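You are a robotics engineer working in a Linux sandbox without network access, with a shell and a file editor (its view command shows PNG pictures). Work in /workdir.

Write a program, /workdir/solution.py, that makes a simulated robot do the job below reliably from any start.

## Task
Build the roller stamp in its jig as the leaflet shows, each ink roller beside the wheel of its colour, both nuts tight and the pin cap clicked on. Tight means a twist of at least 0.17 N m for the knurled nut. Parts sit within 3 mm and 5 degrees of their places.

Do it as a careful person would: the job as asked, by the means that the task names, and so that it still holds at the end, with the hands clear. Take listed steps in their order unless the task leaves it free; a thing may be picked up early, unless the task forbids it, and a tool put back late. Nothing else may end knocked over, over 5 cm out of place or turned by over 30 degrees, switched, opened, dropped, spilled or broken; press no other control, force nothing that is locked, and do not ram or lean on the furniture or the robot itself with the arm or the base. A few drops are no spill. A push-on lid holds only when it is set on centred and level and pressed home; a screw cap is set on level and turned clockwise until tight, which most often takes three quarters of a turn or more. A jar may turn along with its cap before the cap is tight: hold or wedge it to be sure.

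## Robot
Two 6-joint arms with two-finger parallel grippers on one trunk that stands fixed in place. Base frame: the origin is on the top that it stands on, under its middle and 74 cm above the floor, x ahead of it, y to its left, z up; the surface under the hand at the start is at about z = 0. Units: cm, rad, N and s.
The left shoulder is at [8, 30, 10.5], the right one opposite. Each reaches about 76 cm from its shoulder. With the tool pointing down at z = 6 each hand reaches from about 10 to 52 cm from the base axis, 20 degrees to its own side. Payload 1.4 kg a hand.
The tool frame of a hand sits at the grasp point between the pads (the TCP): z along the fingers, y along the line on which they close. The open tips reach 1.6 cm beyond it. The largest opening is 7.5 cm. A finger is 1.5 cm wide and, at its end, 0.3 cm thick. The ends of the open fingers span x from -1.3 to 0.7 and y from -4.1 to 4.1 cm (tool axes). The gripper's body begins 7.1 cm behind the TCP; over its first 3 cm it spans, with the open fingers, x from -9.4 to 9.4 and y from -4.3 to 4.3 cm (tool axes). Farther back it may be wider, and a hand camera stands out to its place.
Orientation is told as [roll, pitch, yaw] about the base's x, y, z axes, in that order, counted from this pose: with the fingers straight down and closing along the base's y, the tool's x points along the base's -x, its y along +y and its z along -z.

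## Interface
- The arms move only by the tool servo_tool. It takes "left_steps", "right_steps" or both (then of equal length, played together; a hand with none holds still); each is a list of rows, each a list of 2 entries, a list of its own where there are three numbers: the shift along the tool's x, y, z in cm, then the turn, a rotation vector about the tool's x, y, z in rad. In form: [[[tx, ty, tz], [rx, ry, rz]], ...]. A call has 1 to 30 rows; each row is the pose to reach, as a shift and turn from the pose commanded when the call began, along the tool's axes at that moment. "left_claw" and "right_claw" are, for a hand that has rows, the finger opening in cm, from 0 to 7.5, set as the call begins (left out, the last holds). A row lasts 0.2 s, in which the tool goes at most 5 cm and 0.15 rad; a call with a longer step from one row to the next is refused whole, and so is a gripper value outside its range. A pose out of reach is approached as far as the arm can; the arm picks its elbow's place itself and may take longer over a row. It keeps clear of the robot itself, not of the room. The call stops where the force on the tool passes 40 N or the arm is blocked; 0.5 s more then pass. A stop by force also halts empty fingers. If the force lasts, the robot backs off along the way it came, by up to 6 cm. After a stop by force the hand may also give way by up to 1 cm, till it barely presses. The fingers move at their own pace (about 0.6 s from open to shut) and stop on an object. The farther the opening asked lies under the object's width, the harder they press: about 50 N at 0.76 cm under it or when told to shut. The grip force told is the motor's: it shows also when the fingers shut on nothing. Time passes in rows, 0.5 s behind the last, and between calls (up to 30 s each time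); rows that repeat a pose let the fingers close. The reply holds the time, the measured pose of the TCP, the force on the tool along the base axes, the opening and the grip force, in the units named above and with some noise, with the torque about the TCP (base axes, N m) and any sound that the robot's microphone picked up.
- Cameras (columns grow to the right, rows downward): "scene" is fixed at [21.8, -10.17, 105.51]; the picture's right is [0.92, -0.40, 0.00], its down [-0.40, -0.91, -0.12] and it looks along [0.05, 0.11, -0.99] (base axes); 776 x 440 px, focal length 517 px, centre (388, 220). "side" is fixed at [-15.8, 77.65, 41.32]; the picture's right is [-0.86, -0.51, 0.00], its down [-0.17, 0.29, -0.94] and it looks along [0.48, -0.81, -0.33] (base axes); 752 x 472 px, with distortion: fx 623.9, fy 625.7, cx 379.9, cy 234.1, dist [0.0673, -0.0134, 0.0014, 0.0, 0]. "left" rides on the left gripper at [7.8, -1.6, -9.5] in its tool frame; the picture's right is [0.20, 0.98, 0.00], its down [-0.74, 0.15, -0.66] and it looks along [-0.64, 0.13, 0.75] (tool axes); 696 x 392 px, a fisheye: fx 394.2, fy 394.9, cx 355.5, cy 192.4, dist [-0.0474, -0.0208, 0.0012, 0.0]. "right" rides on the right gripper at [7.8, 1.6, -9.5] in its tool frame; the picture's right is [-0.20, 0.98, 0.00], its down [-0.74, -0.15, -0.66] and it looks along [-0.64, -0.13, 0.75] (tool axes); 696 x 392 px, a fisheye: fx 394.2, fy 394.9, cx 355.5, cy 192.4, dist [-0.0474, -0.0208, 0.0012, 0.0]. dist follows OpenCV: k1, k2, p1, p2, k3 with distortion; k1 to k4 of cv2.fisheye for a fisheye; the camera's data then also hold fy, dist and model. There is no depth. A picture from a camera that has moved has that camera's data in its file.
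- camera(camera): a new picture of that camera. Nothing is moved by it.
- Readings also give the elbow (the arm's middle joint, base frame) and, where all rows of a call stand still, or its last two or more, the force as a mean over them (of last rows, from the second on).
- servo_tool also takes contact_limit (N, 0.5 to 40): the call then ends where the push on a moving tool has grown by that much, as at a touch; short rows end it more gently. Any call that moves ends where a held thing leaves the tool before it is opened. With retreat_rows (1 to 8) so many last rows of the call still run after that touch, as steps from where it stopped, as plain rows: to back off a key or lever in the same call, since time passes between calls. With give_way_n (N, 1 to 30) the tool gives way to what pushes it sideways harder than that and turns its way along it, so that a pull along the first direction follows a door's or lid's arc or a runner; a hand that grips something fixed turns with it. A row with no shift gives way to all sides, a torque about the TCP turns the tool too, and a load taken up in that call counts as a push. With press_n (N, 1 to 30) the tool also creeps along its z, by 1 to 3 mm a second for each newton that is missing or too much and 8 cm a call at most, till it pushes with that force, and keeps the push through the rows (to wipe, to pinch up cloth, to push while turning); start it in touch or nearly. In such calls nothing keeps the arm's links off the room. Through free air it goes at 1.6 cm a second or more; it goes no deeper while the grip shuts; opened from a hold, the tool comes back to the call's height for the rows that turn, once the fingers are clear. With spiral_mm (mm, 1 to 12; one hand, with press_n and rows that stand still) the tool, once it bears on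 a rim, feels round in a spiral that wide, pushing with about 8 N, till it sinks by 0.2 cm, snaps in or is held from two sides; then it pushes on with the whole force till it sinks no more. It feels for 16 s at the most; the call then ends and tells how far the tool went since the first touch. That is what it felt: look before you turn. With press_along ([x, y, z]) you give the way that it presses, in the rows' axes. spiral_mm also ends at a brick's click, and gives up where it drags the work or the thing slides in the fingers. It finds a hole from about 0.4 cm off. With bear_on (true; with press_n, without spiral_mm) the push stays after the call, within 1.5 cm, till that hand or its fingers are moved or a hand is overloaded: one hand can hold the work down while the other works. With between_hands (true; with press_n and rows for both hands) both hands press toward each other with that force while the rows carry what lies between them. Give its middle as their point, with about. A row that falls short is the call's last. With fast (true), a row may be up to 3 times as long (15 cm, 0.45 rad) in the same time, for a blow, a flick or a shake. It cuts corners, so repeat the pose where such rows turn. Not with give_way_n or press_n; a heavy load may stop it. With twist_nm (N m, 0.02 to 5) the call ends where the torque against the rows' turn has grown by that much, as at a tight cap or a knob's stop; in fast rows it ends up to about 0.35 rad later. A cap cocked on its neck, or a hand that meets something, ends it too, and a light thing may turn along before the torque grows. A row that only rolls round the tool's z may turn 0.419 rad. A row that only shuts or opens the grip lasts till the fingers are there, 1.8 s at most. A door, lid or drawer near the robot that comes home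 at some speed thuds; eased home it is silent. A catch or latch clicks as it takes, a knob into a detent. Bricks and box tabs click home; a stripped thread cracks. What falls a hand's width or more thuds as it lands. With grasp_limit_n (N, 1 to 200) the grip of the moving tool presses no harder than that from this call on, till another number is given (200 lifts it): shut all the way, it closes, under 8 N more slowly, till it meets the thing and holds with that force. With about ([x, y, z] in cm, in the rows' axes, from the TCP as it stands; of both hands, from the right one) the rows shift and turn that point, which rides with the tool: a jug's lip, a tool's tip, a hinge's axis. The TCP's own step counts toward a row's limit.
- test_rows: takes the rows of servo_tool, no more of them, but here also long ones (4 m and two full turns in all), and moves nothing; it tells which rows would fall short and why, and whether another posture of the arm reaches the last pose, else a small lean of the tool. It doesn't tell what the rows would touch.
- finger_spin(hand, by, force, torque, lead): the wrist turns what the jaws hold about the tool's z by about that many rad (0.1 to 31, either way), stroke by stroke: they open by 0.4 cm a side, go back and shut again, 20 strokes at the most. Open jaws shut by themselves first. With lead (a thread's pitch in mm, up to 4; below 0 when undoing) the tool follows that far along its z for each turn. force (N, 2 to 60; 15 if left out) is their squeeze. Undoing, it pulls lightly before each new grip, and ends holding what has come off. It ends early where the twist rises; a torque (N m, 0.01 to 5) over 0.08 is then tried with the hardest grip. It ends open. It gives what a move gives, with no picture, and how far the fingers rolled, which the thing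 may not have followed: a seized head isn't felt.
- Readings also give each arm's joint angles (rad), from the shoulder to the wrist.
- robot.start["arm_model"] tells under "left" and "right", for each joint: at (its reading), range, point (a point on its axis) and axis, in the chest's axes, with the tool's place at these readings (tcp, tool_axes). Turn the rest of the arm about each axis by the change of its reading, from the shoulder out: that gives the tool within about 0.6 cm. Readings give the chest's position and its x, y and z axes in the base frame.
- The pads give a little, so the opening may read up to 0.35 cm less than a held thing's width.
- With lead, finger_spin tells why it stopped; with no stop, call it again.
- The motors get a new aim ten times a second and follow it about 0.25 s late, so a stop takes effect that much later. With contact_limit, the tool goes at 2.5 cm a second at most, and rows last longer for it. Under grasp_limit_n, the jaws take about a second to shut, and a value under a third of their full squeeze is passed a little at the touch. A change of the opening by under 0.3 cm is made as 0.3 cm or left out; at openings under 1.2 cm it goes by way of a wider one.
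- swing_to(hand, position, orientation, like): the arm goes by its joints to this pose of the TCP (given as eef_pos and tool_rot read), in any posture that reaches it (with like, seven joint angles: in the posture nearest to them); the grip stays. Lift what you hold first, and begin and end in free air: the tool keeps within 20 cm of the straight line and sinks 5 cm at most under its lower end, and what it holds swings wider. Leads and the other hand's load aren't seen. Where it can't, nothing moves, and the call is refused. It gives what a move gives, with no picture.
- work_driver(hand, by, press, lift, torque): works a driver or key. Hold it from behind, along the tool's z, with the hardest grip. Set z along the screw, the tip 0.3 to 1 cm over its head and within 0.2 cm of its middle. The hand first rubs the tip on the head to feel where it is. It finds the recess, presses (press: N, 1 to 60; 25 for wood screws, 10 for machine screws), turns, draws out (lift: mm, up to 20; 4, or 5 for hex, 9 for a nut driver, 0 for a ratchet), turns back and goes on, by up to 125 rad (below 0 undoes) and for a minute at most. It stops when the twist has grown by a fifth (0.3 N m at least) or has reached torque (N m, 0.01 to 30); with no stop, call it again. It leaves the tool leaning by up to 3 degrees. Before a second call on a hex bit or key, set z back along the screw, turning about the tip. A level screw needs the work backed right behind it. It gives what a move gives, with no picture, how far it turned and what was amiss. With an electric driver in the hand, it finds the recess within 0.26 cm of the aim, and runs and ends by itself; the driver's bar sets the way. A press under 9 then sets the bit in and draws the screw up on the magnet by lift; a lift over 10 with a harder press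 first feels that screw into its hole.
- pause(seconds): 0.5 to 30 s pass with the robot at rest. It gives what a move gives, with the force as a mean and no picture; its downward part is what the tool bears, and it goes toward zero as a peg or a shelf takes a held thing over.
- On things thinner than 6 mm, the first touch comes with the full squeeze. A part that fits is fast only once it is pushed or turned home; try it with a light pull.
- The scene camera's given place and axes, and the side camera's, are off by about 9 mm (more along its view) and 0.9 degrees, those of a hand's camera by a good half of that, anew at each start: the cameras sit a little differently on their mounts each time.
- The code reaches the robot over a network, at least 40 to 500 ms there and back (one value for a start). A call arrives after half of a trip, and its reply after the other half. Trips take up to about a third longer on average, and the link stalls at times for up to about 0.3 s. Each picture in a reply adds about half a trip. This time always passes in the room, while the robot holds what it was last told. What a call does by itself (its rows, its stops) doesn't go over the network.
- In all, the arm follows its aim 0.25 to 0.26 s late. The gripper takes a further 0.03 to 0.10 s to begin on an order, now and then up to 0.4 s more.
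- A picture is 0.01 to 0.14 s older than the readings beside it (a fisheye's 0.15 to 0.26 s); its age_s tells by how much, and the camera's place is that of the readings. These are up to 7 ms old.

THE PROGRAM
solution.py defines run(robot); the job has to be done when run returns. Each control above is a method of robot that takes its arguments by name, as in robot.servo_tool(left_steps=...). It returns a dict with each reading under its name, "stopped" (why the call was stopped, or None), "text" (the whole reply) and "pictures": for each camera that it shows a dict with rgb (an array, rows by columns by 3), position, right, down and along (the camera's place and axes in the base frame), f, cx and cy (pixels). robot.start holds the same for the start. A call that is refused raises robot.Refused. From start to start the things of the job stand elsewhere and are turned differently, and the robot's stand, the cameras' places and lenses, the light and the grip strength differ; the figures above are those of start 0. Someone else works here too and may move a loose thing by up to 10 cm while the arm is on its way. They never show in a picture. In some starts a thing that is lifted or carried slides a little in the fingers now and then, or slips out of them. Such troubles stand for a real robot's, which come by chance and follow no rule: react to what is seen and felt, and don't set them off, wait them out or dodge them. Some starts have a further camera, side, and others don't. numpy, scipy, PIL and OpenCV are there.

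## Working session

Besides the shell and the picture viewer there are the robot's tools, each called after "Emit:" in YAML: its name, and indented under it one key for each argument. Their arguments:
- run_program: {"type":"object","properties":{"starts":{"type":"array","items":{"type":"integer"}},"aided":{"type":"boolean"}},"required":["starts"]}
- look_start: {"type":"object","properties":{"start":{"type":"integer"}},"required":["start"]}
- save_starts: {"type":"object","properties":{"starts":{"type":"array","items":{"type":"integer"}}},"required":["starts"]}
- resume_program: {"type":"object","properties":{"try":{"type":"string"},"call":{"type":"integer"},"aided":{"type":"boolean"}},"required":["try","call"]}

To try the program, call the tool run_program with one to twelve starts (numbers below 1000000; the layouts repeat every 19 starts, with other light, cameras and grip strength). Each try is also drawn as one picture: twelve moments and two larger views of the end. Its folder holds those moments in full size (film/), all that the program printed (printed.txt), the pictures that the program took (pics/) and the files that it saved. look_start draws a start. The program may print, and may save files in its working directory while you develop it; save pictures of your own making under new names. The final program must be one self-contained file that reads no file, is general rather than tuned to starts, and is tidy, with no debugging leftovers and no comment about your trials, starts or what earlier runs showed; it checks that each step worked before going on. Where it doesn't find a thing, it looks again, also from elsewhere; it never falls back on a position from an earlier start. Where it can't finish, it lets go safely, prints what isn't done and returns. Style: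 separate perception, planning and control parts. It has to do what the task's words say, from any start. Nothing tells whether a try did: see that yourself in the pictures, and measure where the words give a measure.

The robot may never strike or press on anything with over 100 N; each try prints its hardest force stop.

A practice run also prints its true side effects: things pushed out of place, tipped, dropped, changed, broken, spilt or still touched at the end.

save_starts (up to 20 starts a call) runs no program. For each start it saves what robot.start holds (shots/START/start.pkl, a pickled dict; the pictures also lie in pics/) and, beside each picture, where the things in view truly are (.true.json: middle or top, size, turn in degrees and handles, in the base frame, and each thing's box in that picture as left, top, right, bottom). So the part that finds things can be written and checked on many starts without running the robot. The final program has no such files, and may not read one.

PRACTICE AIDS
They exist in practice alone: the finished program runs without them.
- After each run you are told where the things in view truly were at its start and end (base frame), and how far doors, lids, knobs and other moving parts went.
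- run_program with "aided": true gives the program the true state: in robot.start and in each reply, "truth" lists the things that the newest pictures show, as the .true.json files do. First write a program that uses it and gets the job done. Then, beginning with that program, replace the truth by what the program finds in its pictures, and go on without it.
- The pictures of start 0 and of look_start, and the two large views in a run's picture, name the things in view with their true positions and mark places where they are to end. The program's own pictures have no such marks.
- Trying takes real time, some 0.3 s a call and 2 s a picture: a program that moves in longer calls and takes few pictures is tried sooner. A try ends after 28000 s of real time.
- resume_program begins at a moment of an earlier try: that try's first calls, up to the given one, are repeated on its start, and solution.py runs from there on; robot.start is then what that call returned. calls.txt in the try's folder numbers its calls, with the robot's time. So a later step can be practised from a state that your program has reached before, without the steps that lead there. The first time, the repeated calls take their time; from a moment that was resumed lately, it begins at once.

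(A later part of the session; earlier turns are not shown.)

View /tmp/a.png

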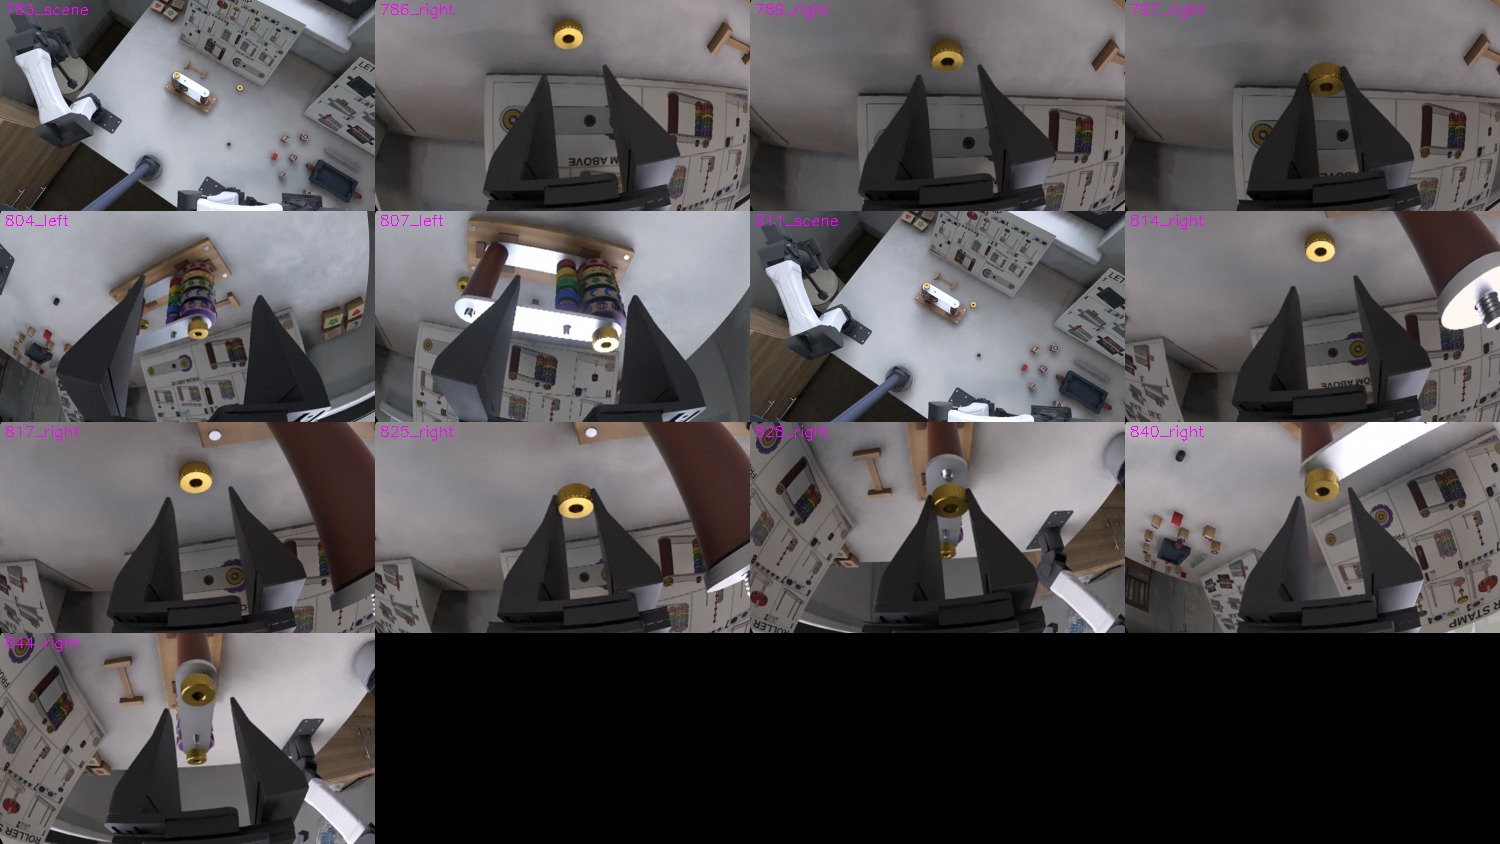

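View /tmp/b.png

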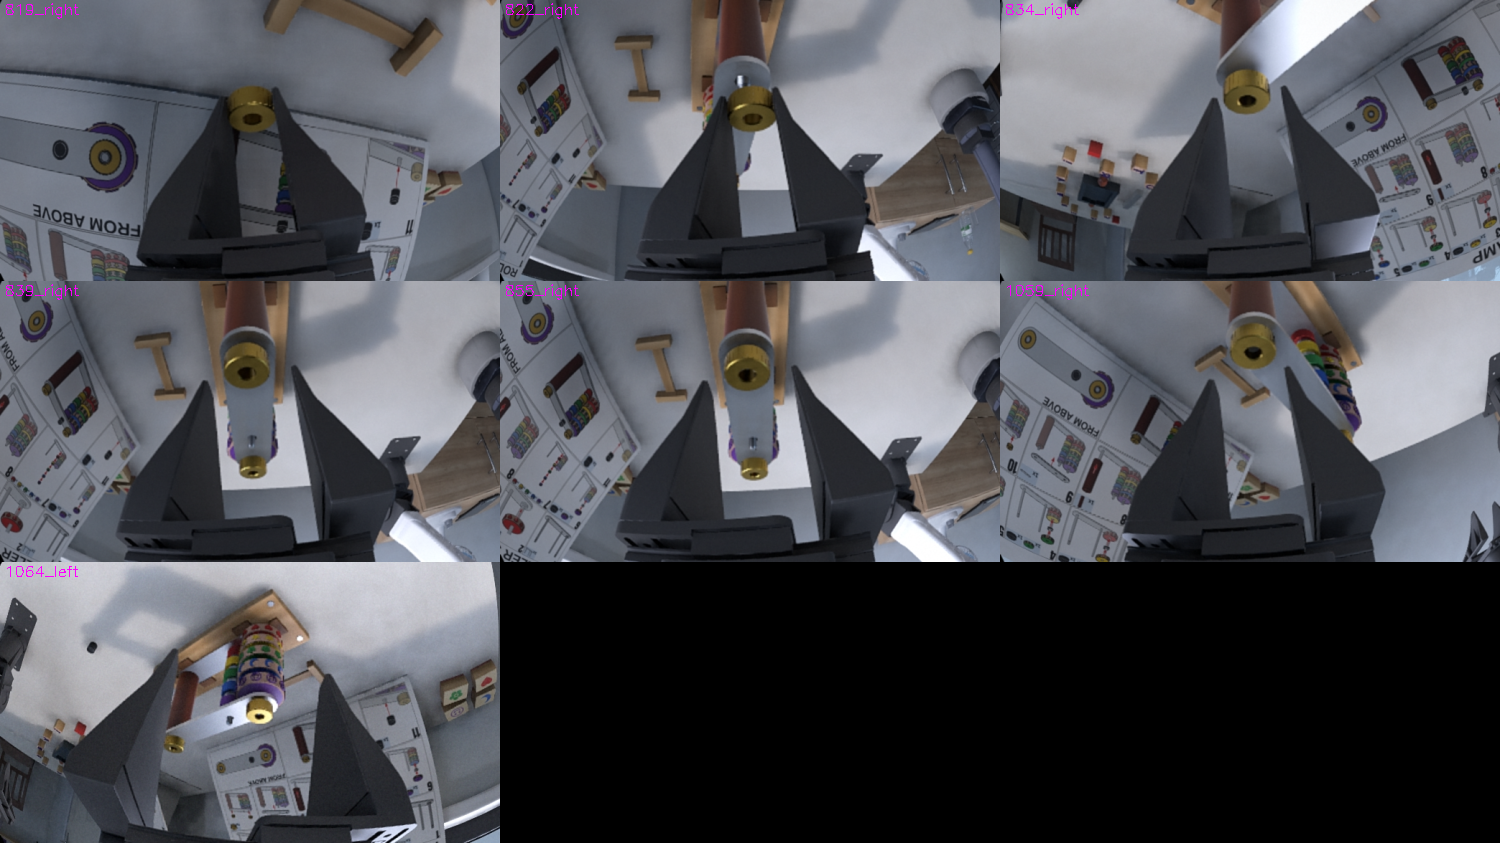

